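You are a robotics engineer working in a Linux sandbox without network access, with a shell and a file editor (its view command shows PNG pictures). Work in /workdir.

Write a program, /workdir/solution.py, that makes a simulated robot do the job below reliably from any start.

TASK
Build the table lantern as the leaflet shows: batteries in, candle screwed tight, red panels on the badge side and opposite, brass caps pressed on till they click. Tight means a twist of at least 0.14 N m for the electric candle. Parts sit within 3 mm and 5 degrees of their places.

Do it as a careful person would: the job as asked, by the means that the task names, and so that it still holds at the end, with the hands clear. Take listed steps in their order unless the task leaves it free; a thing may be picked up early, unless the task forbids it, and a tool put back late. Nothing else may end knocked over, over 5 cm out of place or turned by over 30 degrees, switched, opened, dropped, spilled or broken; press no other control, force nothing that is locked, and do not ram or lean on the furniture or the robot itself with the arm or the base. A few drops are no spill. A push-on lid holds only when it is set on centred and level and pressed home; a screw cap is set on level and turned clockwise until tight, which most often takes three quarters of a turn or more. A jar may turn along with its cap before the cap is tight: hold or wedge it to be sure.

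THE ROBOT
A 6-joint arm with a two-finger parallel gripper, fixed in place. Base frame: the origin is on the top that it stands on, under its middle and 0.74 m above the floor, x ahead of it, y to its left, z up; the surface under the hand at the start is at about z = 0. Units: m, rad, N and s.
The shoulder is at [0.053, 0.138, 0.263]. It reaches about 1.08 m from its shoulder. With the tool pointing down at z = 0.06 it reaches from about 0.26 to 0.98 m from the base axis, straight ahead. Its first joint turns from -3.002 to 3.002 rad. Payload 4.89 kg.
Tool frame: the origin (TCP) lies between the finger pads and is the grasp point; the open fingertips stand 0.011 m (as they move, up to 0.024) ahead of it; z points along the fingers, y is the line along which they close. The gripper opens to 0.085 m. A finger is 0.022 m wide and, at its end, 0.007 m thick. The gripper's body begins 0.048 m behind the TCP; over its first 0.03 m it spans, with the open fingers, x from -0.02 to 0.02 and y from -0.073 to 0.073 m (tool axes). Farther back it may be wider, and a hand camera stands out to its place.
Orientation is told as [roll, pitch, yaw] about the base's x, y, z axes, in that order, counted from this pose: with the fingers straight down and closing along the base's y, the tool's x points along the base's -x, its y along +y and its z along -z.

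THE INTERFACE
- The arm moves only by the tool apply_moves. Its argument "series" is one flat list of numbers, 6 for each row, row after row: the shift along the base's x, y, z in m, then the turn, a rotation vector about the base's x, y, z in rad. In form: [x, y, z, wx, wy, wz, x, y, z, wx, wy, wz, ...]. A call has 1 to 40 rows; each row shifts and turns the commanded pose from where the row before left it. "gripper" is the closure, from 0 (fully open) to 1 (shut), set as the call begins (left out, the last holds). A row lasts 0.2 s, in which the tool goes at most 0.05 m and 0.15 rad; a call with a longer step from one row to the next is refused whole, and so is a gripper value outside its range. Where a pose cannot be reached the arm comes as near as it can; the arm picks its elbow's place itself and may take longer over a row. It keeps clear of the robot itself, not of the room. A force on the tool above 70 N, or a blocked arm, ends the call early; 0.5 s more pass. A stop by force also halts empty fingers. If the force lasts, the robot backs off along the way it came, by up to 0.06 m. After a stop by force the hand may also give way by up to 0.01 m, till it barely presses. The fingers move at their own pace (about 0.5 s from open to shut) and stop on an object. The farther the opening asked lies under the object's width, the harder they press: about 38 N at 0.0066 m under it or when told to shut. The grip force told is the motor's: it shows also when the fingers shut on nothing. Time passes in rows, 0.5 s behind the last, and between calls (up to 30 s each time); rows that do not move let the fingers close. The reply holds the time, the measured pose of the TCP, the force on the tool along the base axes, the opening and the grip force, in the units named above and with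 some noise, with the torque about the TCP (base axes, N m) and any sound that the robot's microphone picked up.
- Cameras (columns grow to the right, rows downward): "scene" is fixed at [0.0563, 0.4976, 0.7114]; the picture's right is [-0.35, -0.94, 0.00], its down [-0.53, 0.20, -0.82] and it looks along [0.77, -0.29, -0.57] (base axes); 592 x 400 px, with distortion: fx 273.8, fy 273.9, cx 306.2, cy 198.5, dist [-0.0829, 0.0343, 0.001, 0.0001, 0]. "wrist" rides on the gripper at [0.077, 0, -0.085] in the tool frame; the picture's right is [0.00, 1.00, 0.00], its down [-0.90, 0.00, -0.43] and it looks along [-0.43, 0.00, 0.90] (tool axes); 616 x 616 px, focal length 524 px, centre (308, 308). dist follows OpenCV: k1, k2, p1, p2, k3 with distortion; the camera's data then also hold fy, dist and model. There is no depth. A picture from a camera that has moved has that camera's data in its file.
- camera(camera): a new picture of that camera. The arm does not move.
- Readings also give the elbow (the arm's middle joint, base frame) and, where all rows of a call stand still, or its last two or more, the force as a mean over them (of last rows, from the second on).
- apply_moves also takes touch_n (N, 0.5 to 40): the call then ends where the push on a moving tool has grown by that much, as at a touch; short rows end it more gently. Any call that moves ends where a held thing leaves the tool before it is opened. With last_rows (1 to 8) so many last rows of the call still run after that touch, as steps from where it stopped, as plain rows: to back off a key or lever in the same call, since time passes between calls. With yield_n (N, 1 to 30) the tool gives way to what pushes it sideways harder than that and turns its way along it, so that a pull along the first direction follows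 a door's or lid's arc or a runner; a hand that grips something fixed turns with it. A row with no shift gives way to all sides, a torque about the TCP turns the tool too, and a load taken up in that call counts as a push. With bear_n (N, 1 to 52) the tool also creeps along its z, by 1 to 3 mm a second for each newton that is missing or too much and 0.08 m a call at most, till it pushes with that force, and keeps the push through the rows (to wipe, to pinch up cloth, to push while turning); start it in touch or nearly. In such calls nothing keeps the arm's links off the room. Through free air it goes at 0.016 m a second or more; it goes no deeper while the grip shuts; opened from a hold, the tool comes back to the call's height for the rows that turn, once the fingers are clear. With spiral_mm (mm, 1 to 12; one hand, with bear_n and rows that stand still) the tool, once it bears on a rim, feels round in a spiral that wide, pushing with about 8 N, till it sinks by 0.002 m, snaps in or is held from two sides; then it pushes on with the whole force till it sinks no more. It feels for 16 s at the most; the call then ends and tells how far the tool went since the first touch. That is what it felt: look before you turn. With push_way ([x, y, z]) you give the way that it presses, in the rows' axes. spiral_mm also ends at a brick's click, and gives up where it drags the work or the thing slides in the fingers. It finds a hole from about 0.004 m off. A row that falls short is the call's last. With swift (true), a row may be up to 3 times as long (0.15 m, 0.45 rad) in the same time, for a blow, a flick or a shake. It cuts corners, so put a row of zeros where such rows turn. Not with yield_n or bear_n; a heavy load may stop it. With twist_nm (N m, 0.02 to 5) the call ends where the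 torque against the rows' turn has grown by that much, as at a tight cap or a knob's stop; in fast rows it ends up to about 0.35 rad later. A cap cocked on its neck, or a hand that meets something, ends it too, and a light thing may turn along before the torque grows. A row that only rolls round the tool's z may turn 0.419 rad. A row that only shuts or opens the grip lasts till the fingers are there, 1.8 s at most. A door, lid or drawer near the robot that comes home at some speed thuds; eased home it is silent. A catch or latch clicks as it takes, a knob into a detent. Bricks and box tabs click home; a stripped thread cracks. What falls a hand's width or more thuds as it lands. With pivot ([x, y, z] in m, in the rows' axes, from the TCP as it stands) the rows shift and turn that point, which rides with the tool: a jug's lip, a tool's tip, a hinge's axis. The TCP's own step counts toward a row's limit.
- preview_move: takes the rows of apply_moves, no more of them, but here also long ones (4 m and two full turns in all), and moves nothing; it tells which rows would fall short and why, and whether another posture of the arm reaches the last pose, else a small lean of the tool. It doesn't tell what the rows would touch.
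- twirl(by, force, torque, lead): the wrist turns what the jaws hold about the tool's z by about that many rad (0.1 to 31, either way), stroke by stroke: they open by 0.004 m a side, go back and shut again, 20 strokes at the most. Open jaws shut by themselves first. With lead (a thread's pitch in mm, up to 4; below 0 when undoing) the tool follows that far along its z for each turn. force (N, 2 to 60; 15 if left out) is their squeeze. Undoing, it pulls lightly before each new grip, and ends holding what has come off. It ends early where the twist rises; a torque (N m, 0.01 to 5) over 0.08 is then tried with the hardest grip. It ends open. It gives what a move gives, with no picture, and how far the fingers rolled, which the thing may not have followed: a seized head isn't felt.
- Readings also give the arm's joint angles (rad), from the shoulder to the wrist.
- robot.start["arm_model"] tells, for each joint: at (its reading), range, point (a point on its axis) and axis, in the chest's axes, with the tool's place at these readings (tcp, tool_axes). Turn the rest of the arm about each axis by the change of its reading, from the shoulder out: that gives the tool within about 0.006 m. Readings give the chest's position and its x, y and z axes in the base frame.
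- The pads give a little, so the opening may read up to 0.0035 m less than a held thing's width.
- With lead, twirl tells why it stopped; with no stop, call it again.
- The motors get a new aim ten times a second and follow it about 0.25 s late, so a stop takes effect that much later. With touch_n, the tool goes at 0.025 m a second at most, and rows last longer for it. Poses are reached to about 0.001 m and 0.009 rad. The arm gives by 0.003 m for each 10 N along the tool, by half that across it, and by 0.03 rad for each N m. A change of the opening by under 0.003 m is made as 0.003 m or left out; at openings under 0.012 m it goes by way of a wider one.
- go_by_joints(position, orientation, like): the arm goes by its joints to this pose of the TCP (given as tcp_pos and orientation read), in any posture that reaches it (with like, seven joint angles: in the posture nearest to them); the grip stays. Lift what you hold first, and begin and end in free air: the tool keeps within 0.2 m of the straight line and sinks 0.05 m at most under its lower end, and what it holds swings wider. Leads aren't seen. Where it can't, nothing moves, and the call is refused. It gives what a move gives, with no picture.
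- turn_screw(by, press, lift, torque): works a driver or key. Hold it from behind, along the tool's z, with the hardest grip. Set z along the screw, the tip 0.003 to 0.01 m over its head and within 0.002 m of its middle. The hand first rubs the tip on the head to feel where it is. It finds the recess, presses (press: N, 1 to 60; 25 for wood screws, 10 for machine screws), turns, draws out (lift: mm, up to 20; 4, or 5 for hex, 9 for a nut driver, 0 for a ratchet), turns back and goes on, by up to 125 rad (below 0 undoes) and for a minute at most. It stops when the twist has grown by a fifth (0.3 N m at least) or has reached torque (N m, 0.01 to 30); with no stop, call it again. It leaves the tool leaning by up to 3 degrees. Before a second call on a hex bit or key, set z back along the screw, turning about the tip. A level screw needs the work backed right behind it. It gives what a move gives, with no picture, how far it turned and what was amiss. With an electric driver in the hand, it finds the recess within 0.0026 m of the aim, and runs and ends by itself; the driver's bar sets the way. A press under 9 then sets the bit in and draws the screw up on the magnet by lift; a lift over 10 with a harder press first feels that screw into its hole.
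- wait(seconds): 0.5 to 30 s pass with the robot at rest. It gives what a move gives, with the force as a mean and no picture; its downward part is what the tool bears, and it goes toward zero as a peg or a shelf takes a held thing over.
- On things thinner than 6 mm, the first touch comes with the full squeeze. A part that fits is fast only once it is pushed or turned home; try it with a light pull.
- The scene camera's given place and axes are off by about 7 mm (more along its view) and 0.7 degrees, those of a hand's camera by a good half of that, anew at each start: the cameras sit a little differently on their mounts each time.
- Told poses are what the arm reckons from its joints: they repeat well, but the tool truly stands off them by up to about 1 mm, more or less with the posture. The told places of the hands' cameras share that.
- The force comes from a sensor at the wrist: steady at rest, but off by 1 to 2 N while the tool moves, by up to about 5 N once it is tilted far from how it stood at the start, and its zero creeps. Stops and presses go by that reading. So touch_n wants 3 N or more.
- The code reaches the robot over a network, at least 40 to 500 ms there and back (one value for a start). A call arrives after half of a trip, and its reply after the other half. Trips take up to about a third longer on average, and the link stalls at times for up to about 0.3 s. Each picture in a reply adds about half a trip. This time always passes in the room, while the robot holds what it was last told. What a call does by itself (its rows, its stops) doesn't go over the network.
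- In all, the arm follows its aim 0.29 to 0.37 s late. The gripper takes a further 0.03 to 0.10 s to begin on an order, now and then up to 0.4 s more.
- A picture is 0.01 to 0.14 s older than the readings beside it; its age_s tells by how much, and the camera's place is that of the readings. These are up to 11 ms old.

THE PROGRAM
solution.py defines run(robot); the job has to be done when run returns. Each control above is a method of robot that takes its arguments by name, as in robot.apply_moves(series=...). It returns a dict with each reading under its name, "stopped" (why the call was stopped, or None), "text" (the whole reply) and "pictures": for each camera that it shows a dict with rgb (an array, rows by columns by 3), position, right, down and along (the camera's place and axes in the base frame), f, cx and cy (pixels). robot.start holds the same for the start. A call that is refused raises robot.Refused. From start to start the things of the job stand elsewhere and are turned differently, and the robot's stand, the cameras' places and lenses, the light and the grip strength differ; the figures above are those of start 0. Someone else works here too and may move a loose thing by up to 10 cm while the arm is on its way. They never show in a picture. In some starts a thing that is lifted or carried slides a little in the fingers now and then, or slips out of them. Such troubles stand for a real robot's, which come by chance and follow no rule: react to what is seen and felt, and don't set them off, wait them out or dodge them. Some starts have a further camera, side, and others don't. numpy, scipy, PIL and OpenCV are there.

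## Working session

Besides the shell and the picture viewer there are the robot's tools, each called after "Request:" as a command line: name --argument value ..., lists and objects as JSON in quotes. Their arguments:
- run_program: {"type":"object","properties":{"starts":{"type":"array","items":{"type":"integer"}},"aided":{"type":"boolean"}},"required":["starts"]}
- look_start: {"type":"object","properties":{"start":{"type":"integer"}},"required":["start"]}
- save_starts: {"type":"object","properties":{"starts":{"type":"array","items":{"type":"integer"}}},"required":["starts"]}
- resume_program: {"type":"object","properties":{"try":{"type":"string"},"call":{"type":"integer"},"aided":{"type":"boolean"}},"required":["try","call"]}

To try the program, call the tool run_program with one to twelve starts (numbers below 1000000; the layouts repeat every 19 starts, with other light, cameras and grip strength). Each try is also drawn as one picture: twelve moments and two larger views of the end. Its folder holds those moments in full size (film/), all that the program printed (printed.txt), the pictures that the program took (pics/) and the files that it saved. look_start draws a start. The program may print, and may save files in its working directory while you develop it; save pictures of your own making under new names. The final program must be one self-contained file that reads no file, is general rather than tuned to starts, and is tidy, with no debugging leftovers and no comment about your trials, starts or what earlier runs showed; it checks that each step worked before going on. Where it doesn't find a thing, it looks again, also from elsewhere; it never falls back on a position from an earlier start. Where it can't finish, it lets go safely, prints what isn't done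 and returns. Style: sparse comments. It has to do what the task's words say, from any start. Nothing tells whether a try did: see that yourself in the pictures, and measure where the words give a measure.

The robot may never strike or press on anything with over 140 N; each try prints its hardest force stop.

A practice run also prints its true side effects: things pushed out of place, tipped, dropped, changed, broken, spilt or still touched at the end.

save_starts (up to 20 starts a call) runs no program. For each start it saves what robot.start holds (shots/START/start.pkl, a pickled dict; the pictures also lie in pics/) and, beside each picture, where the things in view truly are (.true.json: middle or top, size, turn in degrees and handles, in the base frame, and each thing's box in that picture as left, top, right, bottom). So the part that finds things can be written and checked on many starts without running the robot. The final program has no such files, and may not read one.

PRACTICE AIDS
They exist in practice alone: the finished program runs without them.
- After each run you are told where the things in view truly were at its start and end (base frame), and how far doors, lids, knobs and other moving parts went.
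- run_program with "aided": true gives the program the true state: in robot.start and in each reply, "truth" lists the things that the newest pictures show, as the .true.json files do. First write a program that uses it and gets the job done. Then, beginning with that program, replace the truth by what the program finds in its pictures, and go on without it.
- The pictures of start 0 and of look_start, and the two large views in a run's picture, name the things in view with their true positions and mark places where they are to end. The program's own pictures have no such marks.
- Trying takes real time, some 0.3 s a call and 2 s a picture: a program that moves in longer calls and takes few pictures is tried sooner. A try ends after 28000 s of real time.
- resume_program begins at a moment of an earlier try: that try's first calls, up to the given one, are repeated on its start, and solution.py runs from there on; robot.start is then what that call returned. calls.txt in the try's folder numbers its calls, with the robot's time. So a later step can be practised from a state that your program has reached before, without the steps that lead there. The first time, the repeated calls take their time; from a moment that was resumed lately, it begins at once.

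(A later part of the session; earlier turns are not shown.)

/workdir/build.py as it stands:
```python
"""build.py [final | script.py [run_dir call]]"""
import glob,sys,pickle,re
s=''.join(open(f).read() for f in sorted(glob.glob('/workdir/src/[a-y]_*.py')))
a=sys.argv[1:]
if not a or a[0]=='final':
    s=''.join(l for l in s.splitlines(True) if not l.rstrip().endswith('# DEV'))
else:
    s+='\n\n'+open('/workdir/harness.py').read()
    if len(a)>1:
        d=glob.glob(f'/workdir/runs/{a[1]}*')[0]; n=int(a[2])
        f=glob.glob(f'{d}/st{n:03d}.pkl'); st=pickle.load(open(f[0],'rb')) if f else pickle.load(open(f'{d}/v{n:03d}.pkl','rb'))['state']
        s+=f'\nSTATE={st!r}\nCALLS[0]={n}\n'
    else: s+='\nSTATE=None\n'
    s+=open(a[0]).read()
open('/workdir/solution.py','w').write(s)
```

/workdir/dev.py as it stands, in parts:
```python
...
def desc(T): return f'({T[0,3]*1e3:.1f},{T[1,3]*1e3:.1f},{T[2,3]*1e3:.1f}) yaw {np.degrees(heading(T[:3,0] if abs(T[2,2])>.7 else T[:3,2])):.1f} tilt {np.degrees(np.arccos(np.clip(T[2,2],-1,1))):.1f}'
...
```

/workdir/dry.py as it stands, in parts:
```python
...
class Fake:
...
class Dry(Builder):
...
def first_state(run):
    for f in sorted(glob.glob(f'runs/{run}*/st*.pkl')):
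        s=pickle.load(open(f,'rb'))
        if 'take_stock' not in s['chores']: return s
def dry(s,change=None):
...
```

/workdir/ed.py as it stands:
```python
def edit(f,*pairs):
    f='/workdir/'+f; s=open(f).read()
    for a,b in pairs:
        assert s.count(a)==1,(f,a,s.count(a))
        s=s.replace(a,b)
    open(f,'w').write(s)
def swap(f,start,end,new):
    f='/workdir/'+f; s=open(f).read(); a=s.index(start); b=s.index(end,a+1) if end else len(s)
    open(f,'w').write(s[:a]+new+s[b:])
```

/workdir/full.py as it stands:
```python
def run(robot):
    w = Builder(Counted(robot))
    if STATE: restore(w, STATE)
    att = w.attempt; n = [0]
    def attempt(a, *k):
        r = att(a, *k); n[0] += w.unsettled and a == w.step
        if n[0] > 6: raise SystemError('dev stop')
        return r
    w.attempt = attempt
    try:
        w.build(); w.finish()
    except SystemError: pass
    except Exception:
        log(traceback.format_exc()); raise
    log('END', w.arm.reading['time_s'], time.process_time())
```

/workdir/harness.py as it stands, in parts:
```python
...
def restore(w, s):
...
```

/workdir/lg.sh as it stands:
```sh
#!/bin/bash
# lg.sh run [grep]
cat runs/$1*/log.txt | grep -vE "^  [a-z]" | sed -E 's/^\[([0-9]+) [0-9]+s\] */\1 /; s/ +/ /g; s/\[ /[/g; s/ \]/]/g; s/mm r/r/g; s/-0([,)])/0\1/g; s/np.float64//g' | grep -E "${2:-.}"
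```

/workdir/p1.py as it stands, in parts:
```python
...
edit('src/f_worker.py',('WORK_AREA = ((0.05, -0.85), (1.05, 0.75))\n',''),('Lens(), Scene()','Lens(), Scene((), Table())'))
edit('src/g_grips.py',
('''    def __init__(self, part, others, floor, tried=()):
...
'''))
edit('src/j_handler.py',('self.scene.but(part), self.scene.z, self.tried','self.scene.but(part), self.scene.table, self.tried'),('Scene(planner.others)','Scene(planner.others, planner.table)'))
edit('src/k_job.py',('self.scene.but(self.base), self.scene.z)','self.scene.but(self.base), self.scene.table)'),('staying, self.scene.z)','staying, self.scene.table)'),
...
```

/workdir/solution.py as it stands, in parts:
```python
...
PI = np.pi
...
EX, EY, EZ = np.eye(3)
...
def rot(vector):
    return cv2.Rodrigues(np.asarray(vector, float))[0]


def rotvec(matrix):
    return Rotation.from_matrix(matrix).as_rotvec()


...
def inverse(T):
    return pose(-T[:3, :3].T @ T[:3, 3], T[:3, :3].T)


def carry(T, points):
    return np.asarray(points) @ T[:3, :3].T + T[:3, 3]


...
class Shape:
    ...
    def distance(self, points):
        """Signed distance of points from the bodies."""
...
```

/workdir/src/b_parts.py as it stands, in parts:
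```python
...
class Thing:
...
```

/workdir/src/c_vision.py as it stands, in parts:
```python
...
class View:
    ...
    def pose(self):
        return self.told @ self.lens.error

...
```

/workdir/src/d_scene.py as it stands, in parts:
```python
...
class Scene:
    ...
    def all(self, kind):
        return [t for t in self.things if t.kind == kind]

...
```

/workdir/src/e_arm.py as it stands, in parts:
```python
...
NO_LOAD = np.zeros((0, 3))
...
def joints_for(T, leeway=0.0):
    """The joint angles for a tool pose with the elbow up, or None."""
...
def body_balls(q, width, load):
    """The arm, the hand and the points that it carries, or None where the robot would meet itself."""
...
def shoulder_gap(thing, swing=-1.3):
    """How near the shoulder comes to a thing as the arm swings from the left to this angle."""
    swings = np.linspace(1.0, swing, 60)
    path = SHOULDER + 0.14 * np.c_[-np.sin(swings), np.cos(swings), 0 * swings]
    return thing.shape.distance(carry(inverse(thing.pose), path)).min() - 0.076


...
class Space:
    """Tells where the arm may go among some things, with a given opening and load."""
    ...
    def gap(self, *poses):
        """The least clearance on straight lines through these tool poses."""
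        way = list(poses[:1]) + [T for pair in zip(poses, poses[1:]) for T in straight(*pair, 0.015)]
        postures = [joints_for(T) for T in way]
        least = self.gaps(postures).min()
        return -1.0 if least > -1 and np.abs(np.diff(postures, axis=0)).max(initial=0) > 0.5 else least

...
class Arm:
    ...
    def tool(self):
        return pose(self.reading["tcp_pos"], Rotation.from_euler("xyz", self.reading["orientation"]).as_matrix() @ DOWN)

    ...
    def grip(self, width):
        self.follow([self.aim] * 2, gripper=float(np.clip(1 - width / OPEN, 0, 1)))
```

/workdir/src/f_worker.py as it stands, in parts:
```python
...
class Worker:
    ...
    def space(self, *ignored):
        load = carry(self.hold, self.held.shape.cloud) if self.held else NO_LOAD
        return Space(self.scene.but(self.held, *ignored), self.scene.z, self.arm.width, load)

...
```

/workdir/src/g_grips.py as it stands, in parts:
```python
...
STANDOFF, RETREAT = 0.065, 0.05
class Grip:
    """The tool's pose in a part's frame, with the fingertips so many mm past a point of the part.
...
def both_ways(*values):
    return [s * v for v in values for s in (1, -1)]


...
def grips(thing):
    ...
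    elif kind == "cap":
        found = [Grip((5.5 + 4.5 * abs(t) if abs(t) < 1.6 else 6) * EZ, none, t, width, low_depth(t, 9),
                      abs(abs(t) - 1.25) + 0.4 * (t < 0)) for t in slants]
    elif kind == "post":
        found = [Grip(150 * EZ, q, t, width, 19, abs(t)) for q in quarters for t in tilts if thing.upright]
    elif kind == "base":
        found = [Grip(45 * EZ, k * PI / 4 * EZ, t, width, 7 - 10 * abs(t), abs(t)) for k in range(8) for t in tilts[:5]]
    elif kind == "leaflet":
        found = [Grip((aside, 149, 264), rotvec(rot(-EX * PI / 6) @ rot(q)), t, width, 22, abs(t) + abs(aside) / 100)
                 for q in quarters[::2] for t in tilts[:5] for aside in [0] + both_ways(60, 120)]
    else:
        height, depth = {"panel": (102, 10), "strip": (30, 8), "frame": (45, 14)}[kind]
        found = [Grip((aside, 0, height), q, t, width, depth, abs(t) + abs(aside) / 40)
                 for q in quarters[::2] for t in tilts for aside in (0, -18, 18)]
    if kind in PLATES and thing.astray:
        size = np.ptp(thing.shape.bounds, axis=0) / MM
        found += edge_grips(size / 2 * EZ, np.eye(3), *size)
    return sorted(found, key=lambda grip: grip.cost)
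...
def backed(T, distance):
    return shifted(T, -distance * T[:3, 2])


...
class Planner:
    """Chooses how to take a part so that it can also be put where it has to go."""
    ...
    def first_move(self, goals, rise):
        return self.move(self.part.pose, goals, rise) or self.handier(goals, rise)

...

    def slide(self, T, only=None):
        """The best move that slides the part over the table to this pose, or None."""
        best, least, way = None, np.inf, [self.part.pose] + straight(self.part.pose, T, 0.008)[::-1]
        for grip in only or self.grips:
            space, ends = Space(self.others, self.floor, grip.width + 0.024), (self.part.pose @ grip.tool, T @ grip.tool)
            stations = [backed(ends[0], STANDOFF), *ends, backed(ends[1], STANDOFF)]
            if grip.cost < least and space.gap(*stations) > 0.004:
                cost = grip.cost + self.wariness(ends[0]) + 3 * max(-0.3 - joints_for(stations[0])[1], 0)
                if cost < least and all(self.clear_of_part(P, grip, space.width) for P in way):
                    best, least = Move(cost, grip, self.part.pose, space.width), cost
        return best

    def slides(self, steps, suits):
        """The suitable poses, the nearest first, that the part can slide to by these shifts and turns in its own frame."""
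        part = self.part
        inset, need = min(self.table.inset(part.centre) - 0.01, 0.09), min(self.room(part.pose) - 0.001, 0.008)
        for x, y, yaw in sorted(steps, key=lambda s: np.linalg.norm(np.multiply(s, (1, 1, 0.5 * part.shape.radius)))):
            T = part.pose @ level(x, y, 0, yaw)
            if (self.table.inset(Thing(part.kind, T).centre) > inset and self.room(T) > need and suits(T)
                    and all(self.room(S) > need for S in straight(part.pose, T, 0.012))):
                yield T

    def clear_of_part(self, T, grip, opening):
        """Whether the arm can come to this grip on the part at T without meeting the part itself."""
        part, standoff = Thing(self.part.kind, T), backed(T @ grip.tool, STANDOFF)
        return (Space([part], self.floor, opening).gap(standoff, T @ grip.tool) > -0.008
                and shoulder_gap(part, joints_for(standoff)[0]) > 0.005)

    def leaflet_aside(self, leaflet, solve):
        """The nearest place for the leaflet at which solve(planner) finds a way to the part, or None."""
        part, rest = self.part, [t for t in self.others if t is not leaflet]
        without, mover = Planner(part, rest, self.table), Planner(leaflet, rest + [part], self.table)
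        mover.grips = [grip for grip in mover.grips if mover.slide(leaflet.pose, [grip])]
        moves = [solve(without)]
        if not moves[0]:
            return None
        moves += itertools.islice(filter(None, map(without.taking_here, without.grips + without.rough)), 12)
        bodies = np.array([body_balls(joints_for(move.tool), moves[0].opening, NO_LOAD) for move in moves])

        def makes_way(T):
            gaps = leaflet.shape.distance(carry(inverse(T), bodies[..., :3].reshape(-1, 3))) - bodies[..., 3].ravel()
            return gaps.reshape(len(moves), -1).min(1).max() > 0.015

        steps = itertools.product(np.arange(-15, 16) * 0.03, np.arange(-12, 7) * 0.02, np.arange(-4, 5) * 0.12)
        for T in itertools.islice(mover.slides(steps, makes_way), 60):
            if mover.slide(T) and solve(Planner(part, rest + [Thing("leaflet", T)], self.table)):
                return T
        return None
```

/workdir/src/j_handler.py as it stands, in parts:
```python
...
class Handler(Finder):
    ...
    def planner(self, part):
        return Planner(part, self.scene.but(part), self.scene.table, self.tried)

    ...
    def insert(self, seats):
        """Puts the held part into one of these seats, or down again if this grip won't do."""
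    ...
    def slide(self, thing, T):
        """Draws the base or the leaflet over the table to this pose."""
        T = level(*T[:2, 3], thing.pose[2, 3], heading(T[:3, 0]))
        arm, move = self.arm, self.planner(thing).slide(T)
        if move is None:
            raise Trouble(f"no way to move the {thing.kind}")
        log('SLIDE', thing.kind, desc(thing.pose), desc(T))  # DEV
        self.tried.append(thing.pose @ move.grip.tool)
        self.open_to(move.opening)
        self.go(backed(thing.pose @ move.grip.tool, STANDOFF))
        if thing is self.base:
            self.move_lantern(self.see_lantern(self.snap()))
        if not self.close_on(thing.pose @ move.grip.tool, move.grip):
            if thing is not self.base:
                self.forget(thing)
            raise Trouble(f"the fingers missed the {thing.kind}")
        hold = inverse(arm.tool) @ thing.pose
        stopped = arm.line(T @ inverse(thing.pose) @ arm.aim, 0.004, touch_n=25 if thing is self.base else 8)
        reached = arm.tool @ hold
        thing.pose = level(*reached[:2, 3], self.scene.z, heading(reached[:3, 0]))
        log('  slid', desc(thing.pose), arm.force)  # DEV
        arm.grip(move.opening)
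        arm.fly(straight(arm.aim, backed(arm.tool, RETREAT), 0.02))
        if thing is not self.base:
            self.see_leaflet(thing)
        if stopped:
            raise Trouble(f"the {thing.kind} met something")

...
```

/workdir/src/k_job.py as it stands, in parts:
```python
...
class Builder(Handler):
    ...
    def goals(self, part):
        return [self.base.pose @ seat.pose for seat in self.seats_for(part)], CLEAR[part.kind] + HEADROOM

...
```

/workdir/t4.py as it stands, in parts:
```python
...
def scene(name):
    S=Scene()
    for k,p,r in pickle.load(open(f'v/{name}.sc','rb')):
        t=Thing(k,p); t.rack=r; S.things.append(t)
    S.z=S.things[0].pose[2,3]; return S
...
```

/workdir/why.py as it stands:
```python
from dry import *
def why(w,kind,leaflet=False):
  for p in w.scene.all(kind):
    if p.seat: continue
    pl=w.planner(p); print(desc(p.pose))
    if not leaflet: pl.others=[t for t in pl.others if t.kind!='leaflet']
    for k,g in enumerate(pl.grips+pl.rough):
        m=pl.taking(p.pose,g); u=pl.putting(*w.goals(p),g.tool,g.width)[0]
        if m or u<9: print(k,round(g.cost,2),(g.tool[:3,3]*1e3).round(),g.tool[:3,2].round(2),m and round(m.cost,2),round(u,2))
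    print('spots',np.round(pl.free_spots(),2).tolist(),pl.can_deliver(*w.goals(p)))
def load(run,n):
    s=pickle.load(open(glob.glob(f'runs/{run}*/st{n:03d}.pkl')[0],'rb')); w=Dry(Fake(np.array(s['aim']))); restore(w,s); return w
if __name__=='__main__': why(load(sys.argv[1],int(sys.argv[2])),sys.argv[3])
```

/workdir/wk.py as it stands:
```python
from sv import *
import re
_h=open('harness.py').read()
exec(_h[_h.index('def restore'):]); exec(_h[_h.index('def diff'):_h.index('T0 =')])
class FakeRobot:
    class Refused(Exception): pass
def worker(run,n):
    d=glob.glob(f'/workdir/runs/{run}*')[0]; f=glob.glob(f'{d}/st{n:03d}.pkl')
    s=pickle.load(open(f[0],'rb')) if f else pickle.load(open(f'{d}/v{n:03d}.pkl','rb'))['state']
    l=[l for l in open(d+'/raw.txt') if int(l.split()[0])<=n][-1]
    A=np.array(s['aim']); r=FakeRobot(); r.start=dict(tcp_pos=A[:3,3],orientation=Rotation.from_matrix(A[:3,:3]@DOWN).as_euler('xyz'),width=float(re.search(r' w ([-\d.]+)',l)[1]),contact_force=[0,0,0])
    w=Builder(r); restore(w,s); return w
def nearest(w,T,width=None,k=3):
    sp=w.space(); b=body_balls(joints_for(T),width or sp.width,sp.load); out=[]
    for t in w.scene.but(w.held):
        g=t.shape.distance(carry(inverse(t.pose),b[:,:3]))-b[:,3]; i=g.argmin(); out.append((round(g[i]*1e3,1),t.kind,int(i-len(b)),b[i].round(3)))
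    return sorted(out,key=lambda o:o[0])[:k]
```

```bash
cd /workdir && cat > t54.py <<'E'
from why import *
for n in (311,344):
  w=load('045_start142',n)
  L=w.scene.all('leaflet')[0]; pl=w.planner(L)
  for q in (0,PI):
    for t in [0]+both_ways(.2,.4,.6,.85,1.1):
        row=[]
        for aside in (-185,-120,-60,0,60,120,185):
            g=Grip((aside, 149, 264), rotvec(rot(-EX * PI / 6) @ rot(q*EZ)), t, 3, 22, 0)
            T=L.pose@g.tool; sp=Space(pl.others,pl.floor,.027)
            if sp.gap(backed(T,STANDOFF),T)>0.004:
                row.append('%4.0f/%3.0f'%(1e3*shoulder_gap(L,joints_for(backed(T,STANDOFF))[0]),1e3*Space([L],pl.floor,.027).gap(backed(T,STANDOFF),T)))
            else: row.append('    -   ')
        print(n,round(q),'%5.2f'%t,*row)
E
python3 t54.py
```

```text
311 0  0.00     -        -        -        -        -        -        -   
311 0  0.20     -        -        -        -        -        -        -   
311 0 -0.20     -        -        -        -        -      22/ -6     -   
311 0  0.40     -        -        -        -        -        -        -   
311 0 -0.40   21/ -7   21/ -7   21/ -7   21/ -7   21/ -7   21/ -7     -   
311 0  0.60   21/ -6   21/ -6     -        -        -        -        -   
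311 0 -0.60   22/ -6   22/ -6   22/ -6   22/ -6   21/ -6   21/ -6     -   
311 0  0.85     -        -        -        -        -        -        -   
311 0 -0.85   22/ -6   23/ -6   23/-14   23/-14   23/-14   23/-14   23/-14
311 0  1.10     -        -        -        -        -        -        -   
311 0 -1.10   24/ -5   24/ -5   25/-18   25/-18   25/-18   26/-18   27/-18
311 3  0.00   21/ -6   22/ -6   21/ -6   21/ -6   21/ -6     -        -   
311 3  0.20   22/ -6   21/ -6   21/ -6   21/ -6   21/ -6   22/ -6     -   
311 3 -0.20   21/ -6   21/ -6   21/ -6   22/ -6     -        -        -   
311 3  0.40   21/ -7   21/ -7   21/ -7   21/ -7   21/ -7   21/ -7     -   
311 3 -0.40   21/ -7   21/ -7   21/ -7     -        -        -        -   
311 3  0.60   22/ -6   22/ -6   22/ -6   22/ -6   21/ -6   21/ -6     -   
311 3 -0.60   21/ -6   21/ -6     -        -        -        -        -   
311 3  0.85   22/ -6   23/ -6   23/ -6   23/ -6   23/ -6   23/ -6   23/ -6
311 3 -0.85     -        -        -        -        -        -        -   
311 3  1.10   24/ -5   24/ -5   25/-10   25/-10   25/-10   26/-10   27/-10
311 3 -1.10     -        -        -        -        -        -        -   
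344 0  0.00   -5/ -6   -9/ -9  -13/-13  -17/-17  -20/-20  -20/-20     -   
344 0  0.20     -        -     -16/-16  -20/-20     -        -        -   
344 0 -0.20   -2/ -6   -5/ -6   -8/ -8  -12/-12  -16/-16  -20/-20     -   
344 0  0.40     -        -        -        -        -        -        -   
344 0 -0.40    2/ -7   -1/ -7   -3/ -7   -6/ -7  -10/-10  -14/-14     -   
344 0  0.60     -        -        -        -        -        -        -   
344 0 -0.60    6/ -6    4/ -6    2/ -6    0/ -6   -3/ -6   -6/ -6     -   
344 0  0.85   -6/ -6     -        -        -        -        -        -   
344 0 -0.85   11/ -7   10/ -6    9/-14    8/-14    6/-14    4/-14    1/-14
344 0  1.10     -        -        -        -        -        -        -   
344 0 -1.10   17/-17   17/ -7   16/-18   16/-18   15/-18   14/-18   13/-18
344 3  0.00   -5/ -6   -9/ -9  -13/-13  -17/-17  -20/-20  -20/-20     -   
344 3  0.20   -2/ -6   -5/ -6   -8/ -8  -12/-12  -16/-16  -20/-20     -   
344 3 -0.20   -8/ -8  -12/-12  -16/-16  -20/-20     -        -        -   
344 3  0.40    2/ -7   -1/ -7   -3/ -7   -6/ -7  -10/-10  -14/-14     -   
344 3 -0.40   -9/ -9  -14/-14  -19/-19     -        -        -        -   
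344 3  0.60    6/ -6    4/ -6    2/ -6    0/ -6   -3/ -6   -6/ -6     -   
344 3 -0.60   -9/ -9  -15/-15  -20/-20     -        -        -        -   
344 3  0.85   11/ -7   10/ -6    9/ -6    8/ -6    6/ -6    4/ -6    1/ -6
344 3 -0.85   -6/-14     -        -        -        -        -        -   
344 3  1.10   17/-17   17/ -7   16/-10   16/-10   15/-10   14/-10   13/-10
344 3 -1.10     -        -        -        -        -        -        -   
```

```bash
cd /workdir && python3 - <<'E'
import sys; sys.path.insert(0,'/workdir')
from ed import *
edit('src/g_grips.py',("for q in quarters[::2] for t in tilts[:5] for aside in [0] + both_ways(60, 120)]","for q in quarters[::2] for t in tilts for aside in [0] + both_ways(60, 120)]"),
("t, width, 22, abs(t) + abs(aside) / 100)","t, width, 22, 3 * t * t + abs(aside) / 100)"),
("""        mover.grips = [grip for grip in mover.grips if mover.slide(leaflet.pose, [grip])]
""","""        mover.grips = mover.sliding_grips()
"""),
("""            if mover.slide(T) and solve(Planner(part, rest + [Thing("leaflet", T)], self.table)):
""","""            moved = Thing("leaflet", T)
            if (mover.slide(T) and len(Planner(moved, rest, self.table).sliding_grips()) > 7
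                    and solve(Planner(part, rest + [moved], self.table))):
"""),
("""    def slides(self, steps, suits):""","""    def sliding_grips(self):
        return [grip for grip in self.grips if self.slide(self.part.pose, [grip])]

    def slides(self, steps, suits):"""),
('''"""The nearest place for the leaflet at which solve(planner) finds a way to the part, or None."""''','''"""The nearest place at which the leaflet is easy to take again and solve(planner) finds a way, or None."""'''))
E
cat > t53.py <<'E'
from why import *
for n in (311,344):
    w=load('045_start142',n)
    L=w.scene.all('leaflet')[0]
    p=[t for t in w.scene.all('strip') if not t.seat][0]; p.astray=False
    t=time.time(); T=w.planner(p).leaflet_aside(L,lambda pl: pl.first_move(*w.goals(pl.part))); print(n,shoulder_gap(L),T is not None and desc(T),time.time()-t)
    m=w.planner(L).slide(T); print(m.cost,m.grip.tool[:3,2:])
E
python3 t53.py & python3 dry.py -v 045_start142 | grep -i "slide\|start" | cut -c1-200; wait
```

```text
311 0.029484615332838776 (423.4,-245.9,19.8) yaw 123.8 tilt 0.0 11.257592678070068
2.7675 [[ 0.7513 -0.0616]
 [-0.33    0.1497]
 [-0.5716  0.2652]]
344 0.021116761820381275 (431.0,-180.7,19.8) yaw 126.2 tilt 0.0 2.627042293548584
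2.1675 [[ 0.7513 -0.0016]
 [-0.33    0.1497]
 [-0.5716  0.2652]]
045_start142 39s down 2 slide ['leaflet', 'leaflet'] q [-1.4 -0.1] {'the lantern is built': 1}
SLIDE leaflet (476.4,-179.6,19.8) yaw 96.3 tilt 0.0 (423.4,-245.9,19.8) yaw 123.8 tilt 0.0
SLIDE leaflet (423.4,-245.9,19.8) yaw 123.8 tilt 0.0 (476.4,-179.6,19.8) yaw 96.3 tilt 0.0
```

```bash
cd /workdir && python3 - <<'E'
import sys; sys.path.insert(0,'/workdir')
from ed import *
swap('src/g_grips.py','    def clear_of_part','    def leaflet_aside','''    def clear_of_part(self, T, grip, opening):
        """Whether all but the fingers keep clear of the part at T, in this grip and as the arm swings round to it."""
        part, tool = Thing(self.part.kind, T), T @ grip.tool
        postures = joints_for(tool), joints_for(backed(tool, STANDOFF))
        bodies = [None if q is None else body_balls(q, opening, NO_LOAD) for q in postures]
        if any(body is None for body in bodies):
            return False
        balls = np.concatenate(bodies)
        balls = balls[np.linalg.norm(balls[:, :3] - tool[:3, 3], axis=1) > 0.05]
        return (np.all(part.shape.distance(carry(inverse(T), balls[:, :3])) > balls[:, 3] + 0.002)
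                and shoulder_gap(part, min(q[0] for q in postures)) > 0.005)

''')
E
cat > t55.py <<'E'
from why import *
for n in (311,344):
    w=load('045_start142',n)
    L=w.scene.all('leaflet')[0]; print([round(g.cost,1) for g in w.planner(L).sliding_grips()])
s=first_state('045_start142'); w=Dry(Fake(np.array(s['aim']))); restore(w,s)
print([round(g.cost,1) for g in w.planner(w.base).sliding_grips()])
E
python3 t55.py & python3 t53.py; wait; ls -d runs/0{25,26,30,34,43,44,45}_* | while read d; do s=${d##*start}; [ -n "$(ls $d/st*.pkl 2>/dev/null)" ] && echo -n "${d#runs/}:$((s%19)) "; done
```

```text
[0.0, 0.1, 0.1, 0.5, 0.5, 0.6, 0.6, 0.7, 0.7, 0.7, 1.1, 1.1, 1.1, 1.1, 1.1, 1.1, 1.1, 1.2, 1.3, 1.3, 1.3, 1.3, 1.7, 1.7, 1.7, 1.7, 1.7, 1.7, 1.7, 1.7, 1.7, 2.2, 2.3, 2.3, 2.3, 2.3, 2.3, 2.3, 2.8, 2.8, 3.4, 3.4, 3.4]
[2.2, 2.8, 2.8]
[0, 0, 0, 0, 0, 0, 0, 0, 0.2, 0.2, 0.2, 0.2, 0.2, 0.2, 0.2, 0.2, 0.2, 0.2, 0.2, 0.2, 0.2, 0.2, 0.2, 0.2, 0.4, 0.4, 0.4, 0.4, 0.4, 0.4, 0.4, 0.4, 0.4, 0.4, 0.4]
311 0.029484615332838776 (423.4,-245.9,19.8) yaw 123.8 tilt 0.0 7.844273567199707
2.7675 [[ 0.7513 -0.0616]
 [-0.33    0.1497]
 [-0.5716  0.2652]]
344 0.021116761820381275 (431.0,-180.7,19.8) yaw 126.2 tilt 0.0 1.9878616333007812
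2.1675 [[ 0.7513 -0.0016]
 [-0.33    0.1497]
 [-0.5716  0.2652]]
025_start38:0 025_start39:1 025_start40:2 025_start42:4 025_start43:5 025_start44:6 025_start45:7 025_start46:8 026_start47:9 026_start48:10 026_start50:12 026_start51:13 026_start52:14 026_start53:15 026_start56:18 030_start63:6 030_start66:9 030_start68:11 030_start73:16 030_start74:17 030_start76:0 034_start120:6 034_start121:7 034_start122:8 034_start123:9 034_start124:10 034_start125:11 043_start126:12 043_start127:13 043_start128:14 043_start129:15 043_start130:16 043_start131:17 044_start132:18 044_start133:0 044_start134:1 044_start135:2 044_start136:3 045_start137:4 045_start138:5 045_start139:6 045_start140:7 045_start141:8 045_start142:9 
```

```bash
cd /workdir && python3 build.py full.py && rm -rf /tmp/dsrc && mkdir -p /tmp/dsrc && cat > alldry.sh <<'E'
#!/bin/bash
cd /workdir
python3 dry.py 025_start38 025_start39 025_start40 025_start43 025_start45 025_start46 026_start47 026_start48 026_start50 026_start51 026_start52 026_start53 026_start56 030_start63 030_start66 030_start68 030_start73 030_start74 030_start76 > o1.txt 2>&1 &
python3 dry.py 034_start120 034_start121 034_start122 034_start123 034_start124 034_start125 043_start126 043_start127 043_start128 043_start129 043_start130 043_start131 044_start132 044_start133 044_start134 044_start135 044_start136 045_start137 045_start139 045_start142 > o2.txt 2>&1
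wait; cat o1.txt o2.txt | sed "s/'leaflet'/L/g; s/{'the lantern is built': 1}/ok/" | cut -c1-200
E
chmod +x alldry.sh; ./alldry.sh
```

```text
025_start38 27s down 1 slide [L, L] q [-1.2 -0.6] ok
025_start39 28s down 4 slide [L, L] q [-1.6 -0.1] ok
025_start40 22s down 1 slide [L, L] q [-1.6 -0.5] ok
025_start43 25s down 2 slide [L, L] q [-1.6 -0.3] ok
025_start45 38s down 3 slide [L, L] q [-1.7 -0.3] ok
025_start46 32s down 3 slide [L, L] q [-1.5 -0.5] ok
026_start47 43s down 3 slide [L, L, L] q [-1.6 -0.4] {'setback: no way to move the leaflet': 18, 'not done: 1 x frame not fitted, 4 x cap not fitted, leaflet not put back': 1}
026_start48 24s down 3 slide [] q [-1.2 -0.2] ok
026_start50 20s down 3 slide ['base'] q [-1.1 -0.1] ok
026_start51 21s down 2 slide [] q [-1.2 -0.1] ok
026_start52 27s down 3 slide [L, L] q [-1.6 -0.3] ok
026_start53 27s down 2 slide [L, L] q [-1.6 -0.4] ok
026_start56 51s down 4 slide [L, L, L, L] q [-1.6 -0.5] ok
030_start63 38s down 2 slide [L, L, L] q [-1.6 -0.5] ok
030_start66 32s down 2 slide [L, L] q [-1.5 -0.8] ok
030_start68 19s down 0 slide [L, L] q [-1.6 -0.4] ok
030_start73 20s down 1 slide [L, L] q [-1.6 -0.2] ok
030_start74 28s down 2 slide [L, L] q [-1.8 -0.6] ok
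Traceback (most recent call last):
  File "/workdir/dry.py", line 63, in <module>
    print(r,dry(first_state(r)),flush=True)
            ~~~^^^^^^^^^^^^^^^^
  File "/workdir/dry.py", line 49, in dry
    LOGS.clear(); w=Dry(Fake(np.array(s['aim']))); restore(w,s); t=time.time(); w.arm.robot.w=0
                                      ~^^^^^^^
TypeError: 'NoneType' object is not subscriptable
034_start120 38s down 2 slide [L, L, L] q [-1.7 -0.5] ok
034_start121 10s down 0 slide [L, L] q [-1.7 -0.3] {'restock cap': 1}
034_start122 32s down 4 slide [L, L] q [-1.7 -0.2] ok
034_start123 34s down 2 slide [L, L] q [-1.4 -0.1] ok
034_start124 26s down 3 slide [L, L] q [-1.8 -0.2] ok
034_start125 19s down 0 slide [L, L] q [-1.7 -0.4] ok
043_start126 22s down 1 slide ['base'] q [-1.1 -0.1] ok
043_start127 22s down 2 slide [] q [-1.3 -0.2] ok
043_start128 27s down 3 slide [L, L] q [-1.6 -0.3] ok
043_start129 20s down 1 slide [L, L] q [-1.7 -0.5] ok
043_start130 22s down 1 slide [] q [-1.1 -0.2] ok
043_start131 30s down 3 slide [L, L] q [-1.8 -0.4] ok
044_start132 46s down 3 slide [L, L, L] q [-1.7 -0.7] ok
044_start133 29s down 1 slide ['base', L] q [-1.2 -0.6] ok
044_start134 26s down 4 slide [L, L] q [-1.7 -0.1] ok
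044_start135 21s down 1 slide [L, L] q [-1.7 -0.3] ok
044_start136 28s down 4 slide [L, L] q [-1.7 -0.1] ok
045_start137 32s down 2 slide [L, L, L] q [-1.6 -0.4] ok
045_start139 37s down 2 slide [L, L, L] q [-1.7 -0.4] ok
045_start142 32s down 2 slide [L, L] q [-1.4 -0.1] ok
```

```bash
cd /workdir && python3 - <<'E'
import sys; sys.path.insert(0,'/workdir')
from ed import *
swap('src/g_grips.py','    def clear_of_part','    def leaflet_aside','''    def gap_to_part(self, T, grip, opening):
        """How near all but the fingers come to the part at T, in this grip and as the arm swings round to it."""
        part, tool = Thing(self.part.kind, T), T @ grip.tool
        postures = joints_for(tool), joints_for(backed(tool, STANDOFF))
        bodies = [None if q is None else body_balls(q, opening, NO_LOAD) for q in postures]
        if any(body is None for body in bodies):
            return -1.0
        balls = np.concatenate(bodies)
        balls = balls[np.linalg.norm(balls[:, :3] - tool[:3, 3], axis=1) > 0.05]
        gaps = part.shape.distance(carry(inverse(T), balls[:, :3])) - balls[:, 3]
        return min(gaps.min(), shoulder_gap(part, min(q[0] for q in postures)))

''')
edit('src/g_grips.py',("def slide(self, T, only=None):","def slide(self, T, only=None, margin=0.005):"),
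("all(self.clear_of_part(P, grip, space.width) for P in way)","all(self.gap_to_part(P, grip, space.width) > margin for P in way)"))
edit('src/j_handler.py',("""        arm, move = self.arm, self.planner(thing).slide(T)
""","""        arm, move = self.arm, self.planner(thing).slide(T) or self.planner(thing).slide(T, margin=-0.003)
"""))
E
python3 dry.py -v 026_start47 | grep -i "slide\|start" | cut -c1-200 & python3 t55.py; wait
```

```text
[0.0, 0.1, 0.1, 0.5, 0.5, 0.6, 0.6, 0.7, 0.7, 0.7, 1.1, 1.1, 1.1, 1.1, 1.1, 1.1, 1.1, 1.2, 1.3, 1.3, 1.3, 1.3, 1.7, 1.7, 1.7, 1.7, 1.7, 1.7, 1.7, 1.7, 1.7, 2.2, 2.3, 2.3, 2.3, 2.3, 2.3, 2.3, 2.8, 2.8, 3.4, 3.4, 3.4]
[2.2, 2.8, 2.8]
[0, 0, 0, 0, 0, 0, 0, 0, 0.2, 0.2, 0.2, 0.2, 0.2, 0.2, 0.2, 0.2, 0.2, 0.2, 0.2, 0.2, 0.2, 0.2, 0.2, 0.2, 0.4, 0.4, 0.4, 0.4, 0.4, 0.4, 0.4, 0.4, 0.4, 0.4, 0.4]
026_start47 45s down 5 slide ['leaflet', 'leaflet', 'leaflet', 'leaflet'] q [-1.6 -0.4] {'the lantern is built': 1}
SLIDE leaflet (460.0,-162.9,20.0) yaw 96.4 tilt 0.0 (465.9,-162.2,20.0) yaw 94.1 tilt 0.0
SLIDE leaflet (465.9,-162.2,20.0) yaw 94.1 tilt 0.0 (470.2,-222.1,20.0) yaw 107.9 tilt 0.0
SLIDE leaflet (470.2,-222.1,20.0) yaw 107.9 tilt 0.0 (460.4,-256.8,20.0) yaw 114.8 tilt 0.0
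SLIDE leaflet (460.4,-256.8,20.0) yaw 114.8 tilt 0.0 (465.9,-162.2,20.0) yaw 94.1 tilt 0.0
```

```bash
cd /workdir && python3 build.py full.py; for r in 139 141; do ./lg.sh 045_start$r | grep -B5 -A6 SETBACK | cut -c1-150; echo; done; ./lg.sh 045_start138 | grep -B3 -A2 "SETBACK stopped" | cut -c1-150
```

```text
362 lower d(-2.1,-1.3,8.5)r(4,1,-5) [-0.5 0.4 -1.2]
363 lower d(-1.7,-1.9,-0.1)r(0,-4,-3) [-0.4 0.3 0.7]
365 TAKE cap (713.5,-196.8,29.3) yaw 82.4 tilt 90.0 0.859 [-0.2 0.9 1.61 2.57 2.34 1.47]
368 confirm d(0.0,-0.3,-0.1)r(-25,0,0) 0.67 51
370 gripped 0 d(-2.4,0.7,1.3)r(-2,3,1) [-0.7 0.8 1.4] 22.4
372 SETBACK the fingers missed the cap
377 slots [(0.0, 0), (0.0, 0), (0.0, 0), (0.0, 0)]
381 hint cap (758.0,-257.2,29.3) yaw -144.5 tilt 90.0 0.612 -> 0.495 ['(758.3,-257.7,29.3) yaw -149.0 tilt 90.0']
381 search cap ['(758.3,-257.7,29.3) yaw -149.0 tilt 90.0']
381 TAKE cap (579.9,-423.0,29.3) yaw -88.8 tilt 90.0 1.37 [-1.03 1.08 0.97 1.35 1.22 -2.75]
385 confirm d(0.0,0.3,-0.8)r(0,0,0) 0.747 52
387 gripped 0.0168 d(1.5,0.5,-2.6)r(-1,-2,1) [0.8 0.3 -1.6] 28.8

70 hold d(-0.1,0.7,0.0)r(0,0,-1) 0.614 72
71 down d(-0.2,-0.6,0.1)r(1,-3,2) [1.4 0.4 2.4]
73 TAKE cap (546.1,8.3,29.6) yaw -44.6 tilt 90.0 2.41 [-0.32 0.53 2.42 3.26 1.48 -0.28]
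76 confirm d(0.0,-1.4,-0.9)r(9,0,0) 0.317 100
76 rival (545.0,-4.2,29.6) yaw 53.0 tilt 90.0 0.661
76 SETBACK the cap has shifted
76 TAKE cap (545.0,-4.2,29.6) yaw 53.0 tilt 90.0 2.62 [-0.36 0.51 2.42 3.22 1.4 -0.52]
79 confirm d(0.0,-0.3,0.1)r(-1,0,0) 0.682 100
81 gripped 0.0236 d(0.0,1.0,0.4)r(0,1,6) [-0.9 -0.2 -0.7] 39.7
82 DOWN (464.8,161.0,29.6) yaw 60.0 tilt 90.0
84 hold d(0.2,1.1,0.1)r(0,6,0) 0.674 95
85 down d(0.3,0.6,0.7)r(6,-1,4) [-0.7 -0.4 -0.2]
87 TAKE cap (499.7,-155.7,29.6) yaw 174.2 tilt 90.0 2.36 [-0.5 0.52 2.43 3.22 1.82 -2.42]
90 confirm d(0.0,0.4,-0.3)r(6,0,0) 0.654 72
92 gripped 0 d(-0.7,0.4,-0.3)r(4,-3,1) [-0.6 0.2 -1.] 30.1
94 SETBACK the fingers missed the cap
99 slots [(0.0, 0), (0.0, 0), (0.0, 0), (0.0, 0)]
103 hint cap (427.3,-166.1,29.6) yaw -178.3 tilt 90.0 0.55 -> 0.557 ['(427.2,-166.3,29.6) yaw -178.3 tilt 90.0']
103 search cap ['(427.2,-166.3,29.6) yaw -178.3 tilt 90.0']
103 TAKE cap (427.2,-166.3,29.6) yaw -178.3 tilt 90.0 2.32 [-0.56 0.43 2.45 2.94 1.89 1.39]
106 confirm d(0.0,-0.7,-0.5)r(-1,0,0) 0.577 102
108 gripped 0.024 d(-0.3,-0.0,-0.1)r(-3,-3,7) [0.6 0.7 -0.5] 39.9

353 confirm d(0.0,-0.2,0.0)r(-2,0,0) 0.752 66
355 gripped 0.0177 d(-0.3,-1.7,-0.9)r(0,5,-7) [-0.3 0. -0.4] 39.3
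356 PUT 18 [-1.17 1.02 0.96 0.4 0.78 -0.01]
357 SETBACK stopped in row 5: the held thing left the tool; the commanded pose is now the measured one
357 SETBACK the cap slipped out of the fingers
362 slots [(0.0, 0), (0.0, 0), (0.0, 0), (0.0, 0)]
--
414 confirm d(0.0,0.2,0.3)r(-1,0,0) 0.655 72
416 gripped 0.0177 d(0.9,1.2,0.1)r(-4,-4,0) [0.7 -0.5 0.2] 38.8
417 DOWN (664.8,101.0,29.1) yaw 60.0 tilt 90.0
418 SETBACK stopped in row 5: the held thing left the tool; the commanded pose is now the measured one
418 SETBACK the cap slipped out of the fingers
423 slots [(0.0, 0), (0.0, 0)]
--
441 confirm d(0.0,-0.6,0.6)r(-16,0,0) 0.77 52
443 gripped 0.017 d(-0.9,-0.9,0.2)r(-3,-2,-1) [-1.5 0.4 1.1] 39.1
444 PUT 19 [-0.91 0.88 0.85 1.11 1.04 0.62]
445 SETBACK stopped in row 6: the held thing left the tool; the commanded pose is now the measured one
445 SETBACK the cap slipped out of the fingers
450 slots [(0.0, 0), (0.0, 0)]
```

Request:
run_program --starts '[142,143,144,145,146,147]' --aided true

```text
start 142: the program ran to its end; ended at 1454 s after 524 calls; force stops 0; side effects: none; picture: runs/046_start142/film.png
truly, at the start (base frame, m): lantern base middle [0.664, -0.369, 0.048], turned -115.0 degrees; lantern battery middle [0.821, -0.441, 0.045], turned -14.0 degrees; lantern battery middle [0.8, 0.044, 0.045], turned -24.0 degrees; grooved post middle [0.54, -0.148, 0.122], turned 90.0 degrees; grooved post middle [0.54, -0.092, 0.122], turned 180.0 degrees; grooved post middle [0.54, -0.038, 0.122], turned 90.0 degrees; grooved post middle [0.54, 0.017, 0.122], turned 0.0 degrees; red paper panel middle [0.58, -0.665, 0.08], turned 180.0 degrees; lattice strip middle [0.745, -0.662, 0.043], turned 180.0 degrees; blue paper panel middle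 [0.58, -0.61, 0.08], turned -180.0 degrees; lattice strip middle [0.745, -0.607, 0.043], turned 180.0 degrees; red paper panel middle [0.58, -0.555, 0.08], turned 180.0 degrees; lattice strip middle [0.745, -0.552, 0.043], turned 180.0 degrees; blue paper panel middle [0.58, -0.495, 0.08], turned -180.0 degrees; lattice strip middle [0.745, -0.497, 0.043], turned 180.0 degrees; lantern top frame middle [0.673, 0.035, 0.045], turned 81.0 degrees
truly, at the end (base frame, m): lantern base middle [0.664, -0.369, 0.048], turned -116.0 degrees; lantern battery middle [0.66, -0.376, 0.08], turned 109.0 degrees; lantern battery middle [0.668, -0.362, 0.08], turned -136.0 degrees; grooved post middle [0.691, -0.447, 0.131], turned 64.0 degrees; grooved post middle [0.741, -0.343, 0.131], turned 154.0 degrees; grooved post middle [0.586, -0.396, 0.131], turned -26.0 degrees; grooved post middle [0.637, -0.291, 0.131], turned -116.0 degrees; red paper panel middle [0.716, -0.395, 0.111], turned 64.0 degrees; lattice strip middle [0.612, -0.344, 0.186], turned -116.0 degrees; blue paper panel middle [0.639, -0.421, 0.111], turned -26.0 degrees; lattice strip middle [0.716, -0.395, 0.186], turned 64.0 degrees; red paper panel middle [0.612, -0.344, 0.111], turned -116.0 degrees; lattice strip middle [0.639, -0.421, 0.186], turned -26.0 degrees; blue paper panel middle [0.689, -0.317, 0.111], turned -26.0 degrees; lattice strip middle [0.689, -0.317, 0.186], turned -26.0 degrees; lantern top frame middle [0.664, -0.369, 0.23], turned -116.0 degrees
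setback: stopped in row 15: the held thing left the tool; the commanded pose is now the measured one
setback: the cap slipped out of the fingers
setback: stopped in row 17: the held thing left the tool; the commanded pose is now the measured one
setback: the cap slipped out of the fingers
setback: stopped in row 7: the held thing left the tool; the commanded pose is now the measured one
setback: the cap slipped out of the fingers
the lantern is built

start 143: the program ran to its end; ended at 1258 s after 508 calls; force stops 0; side effects: none; picture: runs/046_start143/film.png
truly, at the start (base frame, m): lantern base middle [0.615, -0.355, 0.048], turned 99.0 degrees; lantern battery middle [0.544, -0.231, 0.045], turned -88.0 degrees; lantern battery middle [0.789, -0.389, 0.045], turned 154.0 degrees; grooved post middle [0.54, -0.148, 0.122], turned 90.0 degrees; grooved post middle [0.54, -0.092, 0.122], turned 180.0 degrees; grooved post middle [0.54, -0.038, 0.122], turned 90.0 degrees; grooved post middle [0.54, 0.017, 0.122], turned 0.0 degrees; red paper panel middle [0.58, -0.665, 0.08], turned -180.0 degrees; lattice strip middle [0.745, -0.663, 0.043], turned -180.0 degrees; blue paper panel middle [0.58, -0.61, 0.08], turned -180.0 degrees; lattice strip middle [0.745, -0.608, 0.043], turned -180.0 degrees; red paper panel middle [0.58, -0.555, 0.08], turned -180.0 degrees; lattice strip middle [0.745, -0.553, 0.043], turned -180.0 degrees; blue paper panel middle [0.58, -0.495, 0.08], turned -180.0 degrees; lattice strip middle [0.745, -0.498, 0.043], turned -180.0 degrees; lantern top frame middle [0.691, 0.142, 0.045], turned -116.0 degrees
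truly, at the end (base frame, m): lantern base middle [0.615, -0.355, 0.048], turned 100.0 degrees; lantern battery middle [0.613, -0.347, 0.08], turned 12.0 degrees; lantern battery middle [0.616, -0.363, 0.08], turned -106.0 degrees; grooved post middle [0.681, -0.403, 0.131], turned 100.0 degrees; grooved post middle [0.662, -0.288, 0.131], turned -170.0 degrees; grooved post middle [0.567, -0.422, 0.131], turned 10.0 degrees; grooved post middle [0.548, -0.308, 0.131], turned -79.0 degrees; red paper panel middle [0.671, -0.345, 0.111], turned 99.0 degrees; lattice strip middle [0.558, -0.365, 0.186], turned -81.0 degrees; blue paper panel middle [0.624, -0.412, 0.111], turned 9.0 degrees; lattice strip middle [0.671, -0.345, 0.186], turned 100.0 degrees; red paper panel middle [0.558, -0.365, 0.111], turned -80.0 degrees; lattice strip middle [0.624, -0.412, 0.186], turned 9.0 degrees; blue paper panel middle [0.605, -0.298, 0.111], turned -170.0 degrees; lattice strip middle [0.605, -0.298, 0.186], turned -170.0 degrees; lantern top frame middle [0.615, -0.355, 0.23], turned 100.0 degrees
the lantern is built

start 144: the program ran to its end; ended at 1102 s after 449 calls; force stops 0; side effects: none; picture: runs/046_start144/film.png
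truly, at the start (base frame, m): lantern base middle [0.668, -0.306, 0.048], turned -162.0 degrees; lantern battery middle [0.81, -0.438, 0.045], turned 70.0 degrees; lantern battery middle [0.753, -0.154, 0.045], turned -74.0 degrees; grooved post middle [0.59, -0.148, 0.122], turned 90.0 degrees; grooved post middle [0.59, -0.092, 0.122], turned 180.0 degrees; grooved post middle [0.59, -0.038, 0.122], turned 90.0 degrees; grooved post middle [0.59, 0.017, 0.122], turned 0.0 degrees; red paper panel middle [0.63, -0.665, 0.08], turned 180.0 degrees; lattice strip middle [0.795, -0.663, 0.043], turned 180.0 degrees; blue paper panel middle [0.63, -0.61, 0.08], turned -180.0 degrees; lattice strip middle [0.795, -0.608, 0.043], turned 180.0 degrees; red paper panel middle [0.63, -0.555, 0.08], turned 180.0 degrees; lattice strip middle [0.795, -0.553, 0.043], turned 180.0 degrees; blue paper panel middle [0.63, -0.495, 0.08], turned -180.0 degrees; lattice strip middle [0.795, -0.498, 0.043], turned 180.0 degrees; lantern top frame middle [0.815, -0.006, 0.045], turned 78.0 degrees
truly, at the end (base frame, m): lantern base middle [0.667, -0.306, 0.048], turned -162.0 degrees; lantern battery middle [0.676, -0.303, 0.08], turned -91.0 degrees; lantern battery middle [0.66, -0.308, 0.08], turned 124.0 degrees; grooved post middle [0.741, -0.343, 0.131], turned 108.0 degrees; grooved post middle [0.705, -0.233, 0.131], turned -162.0 degrees; grooved post middle [0.63, -0.379, 0.131], turned 18.0 degrees; grooved post middle [0.594, -0.268, 0.131], turned -73.0 degrees; red paper panel middle [0.685, -0.361, 0.111], turned 18.0 degrees; lattice strip middle [0.612, -0.324, 0.186], turned -72.0 degrees; blue paper panel middle [0.723, -0.288, 0.111], turned 108.0 degrees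; lattice strip middle [0.723, -0.288, 0.186], turned 108.0 degrees; red paper panel middle [0.65, -0.251, 0.111], turned -162.0 degrees; lattice strip middle [0.686, -0.361, 0.186], turned 18.0 degrees; blue paper panel middle [0.612, -0.324, 0.111], turned -72.0 degrees; lattice strip middle [0.65, -0.251, 0.186], turned -162.0 degrees; lantern top frame middle [0.667, -0.306, 0.23], turned -162.0 degrees
setback: the lantern does not show where it was
the lantern is built

start 145: the program ran to its end; ended at 1421 s after 493 calls; force stops 0; side effects: none; picture: runs/046_start145/film.png
truly, at the start (base frame, m): lantern base middle [0.721, -0.385, 0.048], turned 85.0 degrees; lantern battery middle [0.665, -0.246, 0.045], turned 69.0 degrees; lantern battery middle [0.653, -0.173, 0.045], turned -110.0 degrees; grooved post middle [0.54, -0.148, 0.122], turned 90.0 degrees; grooved post middle [0.54, -0.092, 0.122], turned 180.0 degrees; grooved post middle [0.54, -0.038, 0.122], turned 90.0 degrees; grooved post middle [0.54, 0.017, 0.122], turned 0.0 degrees; red paper panel middle [0.58, -0.665, 0.08], turned 180.0 degrees; lattice strip middle [0.745, -0.662, 0.043], turned 180.0 degrees; blue paper panel middle [0.58, -0.61, 0.08], turned -180.0 degrees; lattice strip middle [0.745, -0.607, 0.043], turned 180.0 degrees; red paper panel middle [0.58, -0.555, 0.08], turned 180.0 degrees; lattice strip middle [0.745, -0.552, 0.043], turned 180.0 degrees; blue paper panel middle [0.58, -0.495, 0.08], turned -180.0 degrees; lattice strip middle [0.745, -0.497, 0.043], turned 180.0 degrees; lantern top frame middle [0.707, 0.007, 0.045], turned -61.0 degrees
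truly, at the end (base frame, m): lantern base middle [0.782, -0.364, 0.048], turned 81.0 degrees; grooved post middle [0.83, -0.43, 0.131], turned 81.0 degrees; grooved post middle [0.848, -0.315, 0.131], turned 171.0 degrees; grooved post middle [0.715, -0.413, 0.131], turned -9.0 degrees; grooved post middle [0.733, -0.298, 0.131], turned -99.0 degrees; red paper panel middle [0.724, -0.355, 0.111], turned -99.0 degrees; lattice strip middle [0.839, -0.373, 0.186], turned 81.0 degrees; blue paper panel middle [0.773, -0.421, 0.111], turned -9.0 degrees; lattice strip middle [0.773, -0.422, 0.186], turned 172.0 degrees; red paper panel middle [0.839, -0.373, 0.111], turned 81.0 degrees; lattice strip middle [0.791, -0.306, 0.186], turned 171.0 degrees; blue paper panel middle [0.79, -0.306, 0.111], turned 171.0 degrees; lattice strip middle [0.724, -0.355, 0.186], turned -99.0 degrees; lantern top frame middle [0.782, -0.364, 0.23], turned -99.0 degrees; electric candle middle [0.782, -0.364, 0.103], turned -119.0 degrees; corner cap middle [0.83, -0.43, 0.228], turned -131.0 degrees
setback: the lantern does not show where it was
setback: the panel is not where it was
setback: the cap has shifted
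the lantern is built

start 146: the program ran to its end; ended at 1026 s after 458 calls; force stops 0; side effects: none; picture: runs/046_start146/film.png
truly, at the start (base frame, m): lantern base middle [0.606, -0.343, 0.048], turned -36.0 degrees; lantern battery middle [0.75, -0.351, 0.045], turned -146.0 degrees; lantern battery middle [0.746, -0.162, 0.045], turned 178.0 degrees; grooved post middle [0.54, -0.148, 0.122], turned 90.0 degrees; grooved post middle [0.54, -0.092, 0.122], turned 180.0 degrees; grooved post middle [0.54, -0.038, 0.122], turned 90.0 degrees; grooved post middle [0.54, 0.017, 0.122], turned 0.0 degrees; red paper panel middle [0.58, -0.665, 0.08], turned 180.0 degrees; lattice strip middle [0.745, -0.662, 0.043], turned 180.0 degrees; blue paper panel middle [0.58, -0.61, 0.08], turned -180.0 degrees; lattice strip middle [0.745, -0.607, 0.043], turned 180.0 degrees; red paper panel middle [0.58, -0.555, 0.08], turned 180.0 degrees; lattice strip middle [0.745, -0.552, 0.043], turned 180.0 degrees; blue paper panel middle [0.58, -0.495, 0.08], turned -180.0 degrees; lattice strip middle [0.745, -0.497, 0.043], turned 180.0 degrees; lantern top frame middle [0.694, 0.042, 0.045], turned 92.0 degrees
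truly, at the end (base frame, m): lantern base middle [0.606, -0.343, 0.048], turned -36.0 degrees; lantern battery middle [0.613, -0.348, 0.081], turned -175.0 degrees; lantern battery middle [0.599, -0.338, 0.081], turned 142.0 degrees; grooved post middle [0.687, -0.33, 0.131], turned 143.0 degrees; grooved post middle [0.594, -0.262, 0.131], turned -126.0 degrees; grooved post middle [0.618, -0.424, 0.131], turned 54.0 degrees; grooved post middle [0.525, -0.355, 0.131], turned -36.0 degrees; red paper panel middle [0.641, -0.296, 0.111], turned -36.0 degrees; lattice strip middle [0.652, -0.377, 0.186], turned 53.0 degrees; blue paper panel middle [0.652, -0.377, 0.111], turned 54.0 degrees; lattice strip middle [0.641, -0.296, 0.186], turned -36.0 degrees; red paper panel middle [0.572, -0.389, 0.111], turned -36.0 degrees; lattice strip middle [0.572, -0.389, 0.186], turned -36.0 degrees; blue paper panel middle [0.559, -0.308, 0.111], turned -127.0 degrees; lattice strip middle [0.559, -0.308, 0.186], turned -127.0 degrees; lantern top frame middle [0.606, -0.343, 0.23], turned -36.0 degrees
the lantern is built

start 147: the program ran to its end; ended at 1175 s after 496 calls; force stops 0; side effects: none; picture: runs/046_start147/film.png
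truly, at the start (base frame, m): lantern base middle [0.741, -0.263, 0.048], turned -72.0 degrees; lantern battery middle [0.675, 0.121, 0.045], turned 56.0 degrees; lantern battery middle [0.699, -0.139, 0.045], turned 109.0 degrees; grooved post middle [0.59, -0.148, 0.122], turned 90.0 degrees; grooved post middle [0.59, -0.092, 0.122], turned 180.0 degrees; grooved post middle [0.59, -0.038, 0.122], turned 90.0 degrees; grooved post middle [0.59, 0.017, 0.122], turned 0.0 degrees; red paper panel middle [0.63, -0.665, 0.08], turned 180.0 degrees; lattice strip middle [0.795, -0.663, 0.043], turned 180.0 degrees; blue paper panel middle [0.63, -0.61, 0.08], turned -180.0 degrees; lattice strip middle [0.795, -0.608, 0.043], turned 180.0 degrees; red paper panel middle [0.63, -0.555, 0.08], turned 180.0 degrees; lattice strip middle [0.795, -0.553, 0.043], turned 180.0 degrees; blue paper panel middle [0.63, -0.495, 0.08], turned -180.0 degrees; lattice strip middle [0.795, -0.498, 0.043], turned 180.0 degrees; lantern top frame middle [0.81, 0.013, 0.045], turned 92.0 degrees
truly, at the end (base frame, m): lantern base middle [0.74, -0.262, 0.048], turned -73.0 degrees; lantern battery middle [0.737, -0.254, 0.08], turned -25.0 degrees; lantern battery middle [0.742, -0.27, 0.08], turned 6.0 degrees; grooved post middle [0.812, -0.3, 0.131], turned 108.0 degrees; grooved post middle [0.778, -0.19, 0.131], turned -163.0 degrees; grooved post middle [0.702, -0.335, 0.131], turned 18.0 degrees; grooved post middle [0.667, -0.224, 0.131], turned -72.0 degrees; red paper panel middle [0.795, -0.245, 0.111], turned 107.0 degrees; lattice strip middle [0.684, -0.28, 0.186], turned -72.0 degrees; blue paper panel middle [0.757, -0.318, 0.111], turned 17.0 degrees; lattice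 strip middle [0.795, -0.245, 0.186], turned 107.0 degrees; red paper panel middle [0.685, -0.28, 0.111], turned -72.0 degrees; lattice strip middle [0.757, -0.318, 0.186], turned 17.0 degrees; blue paper panel middle [0.722, -0.207, 0.111], turned -163.0 degrees; lattice strip middle [0.722, -0.207, 0.186], turned -163.0 degrees; lantern top frame middle [0.74, -0.262, 0.23], turned -73.0 degrees
the lantern is built
```

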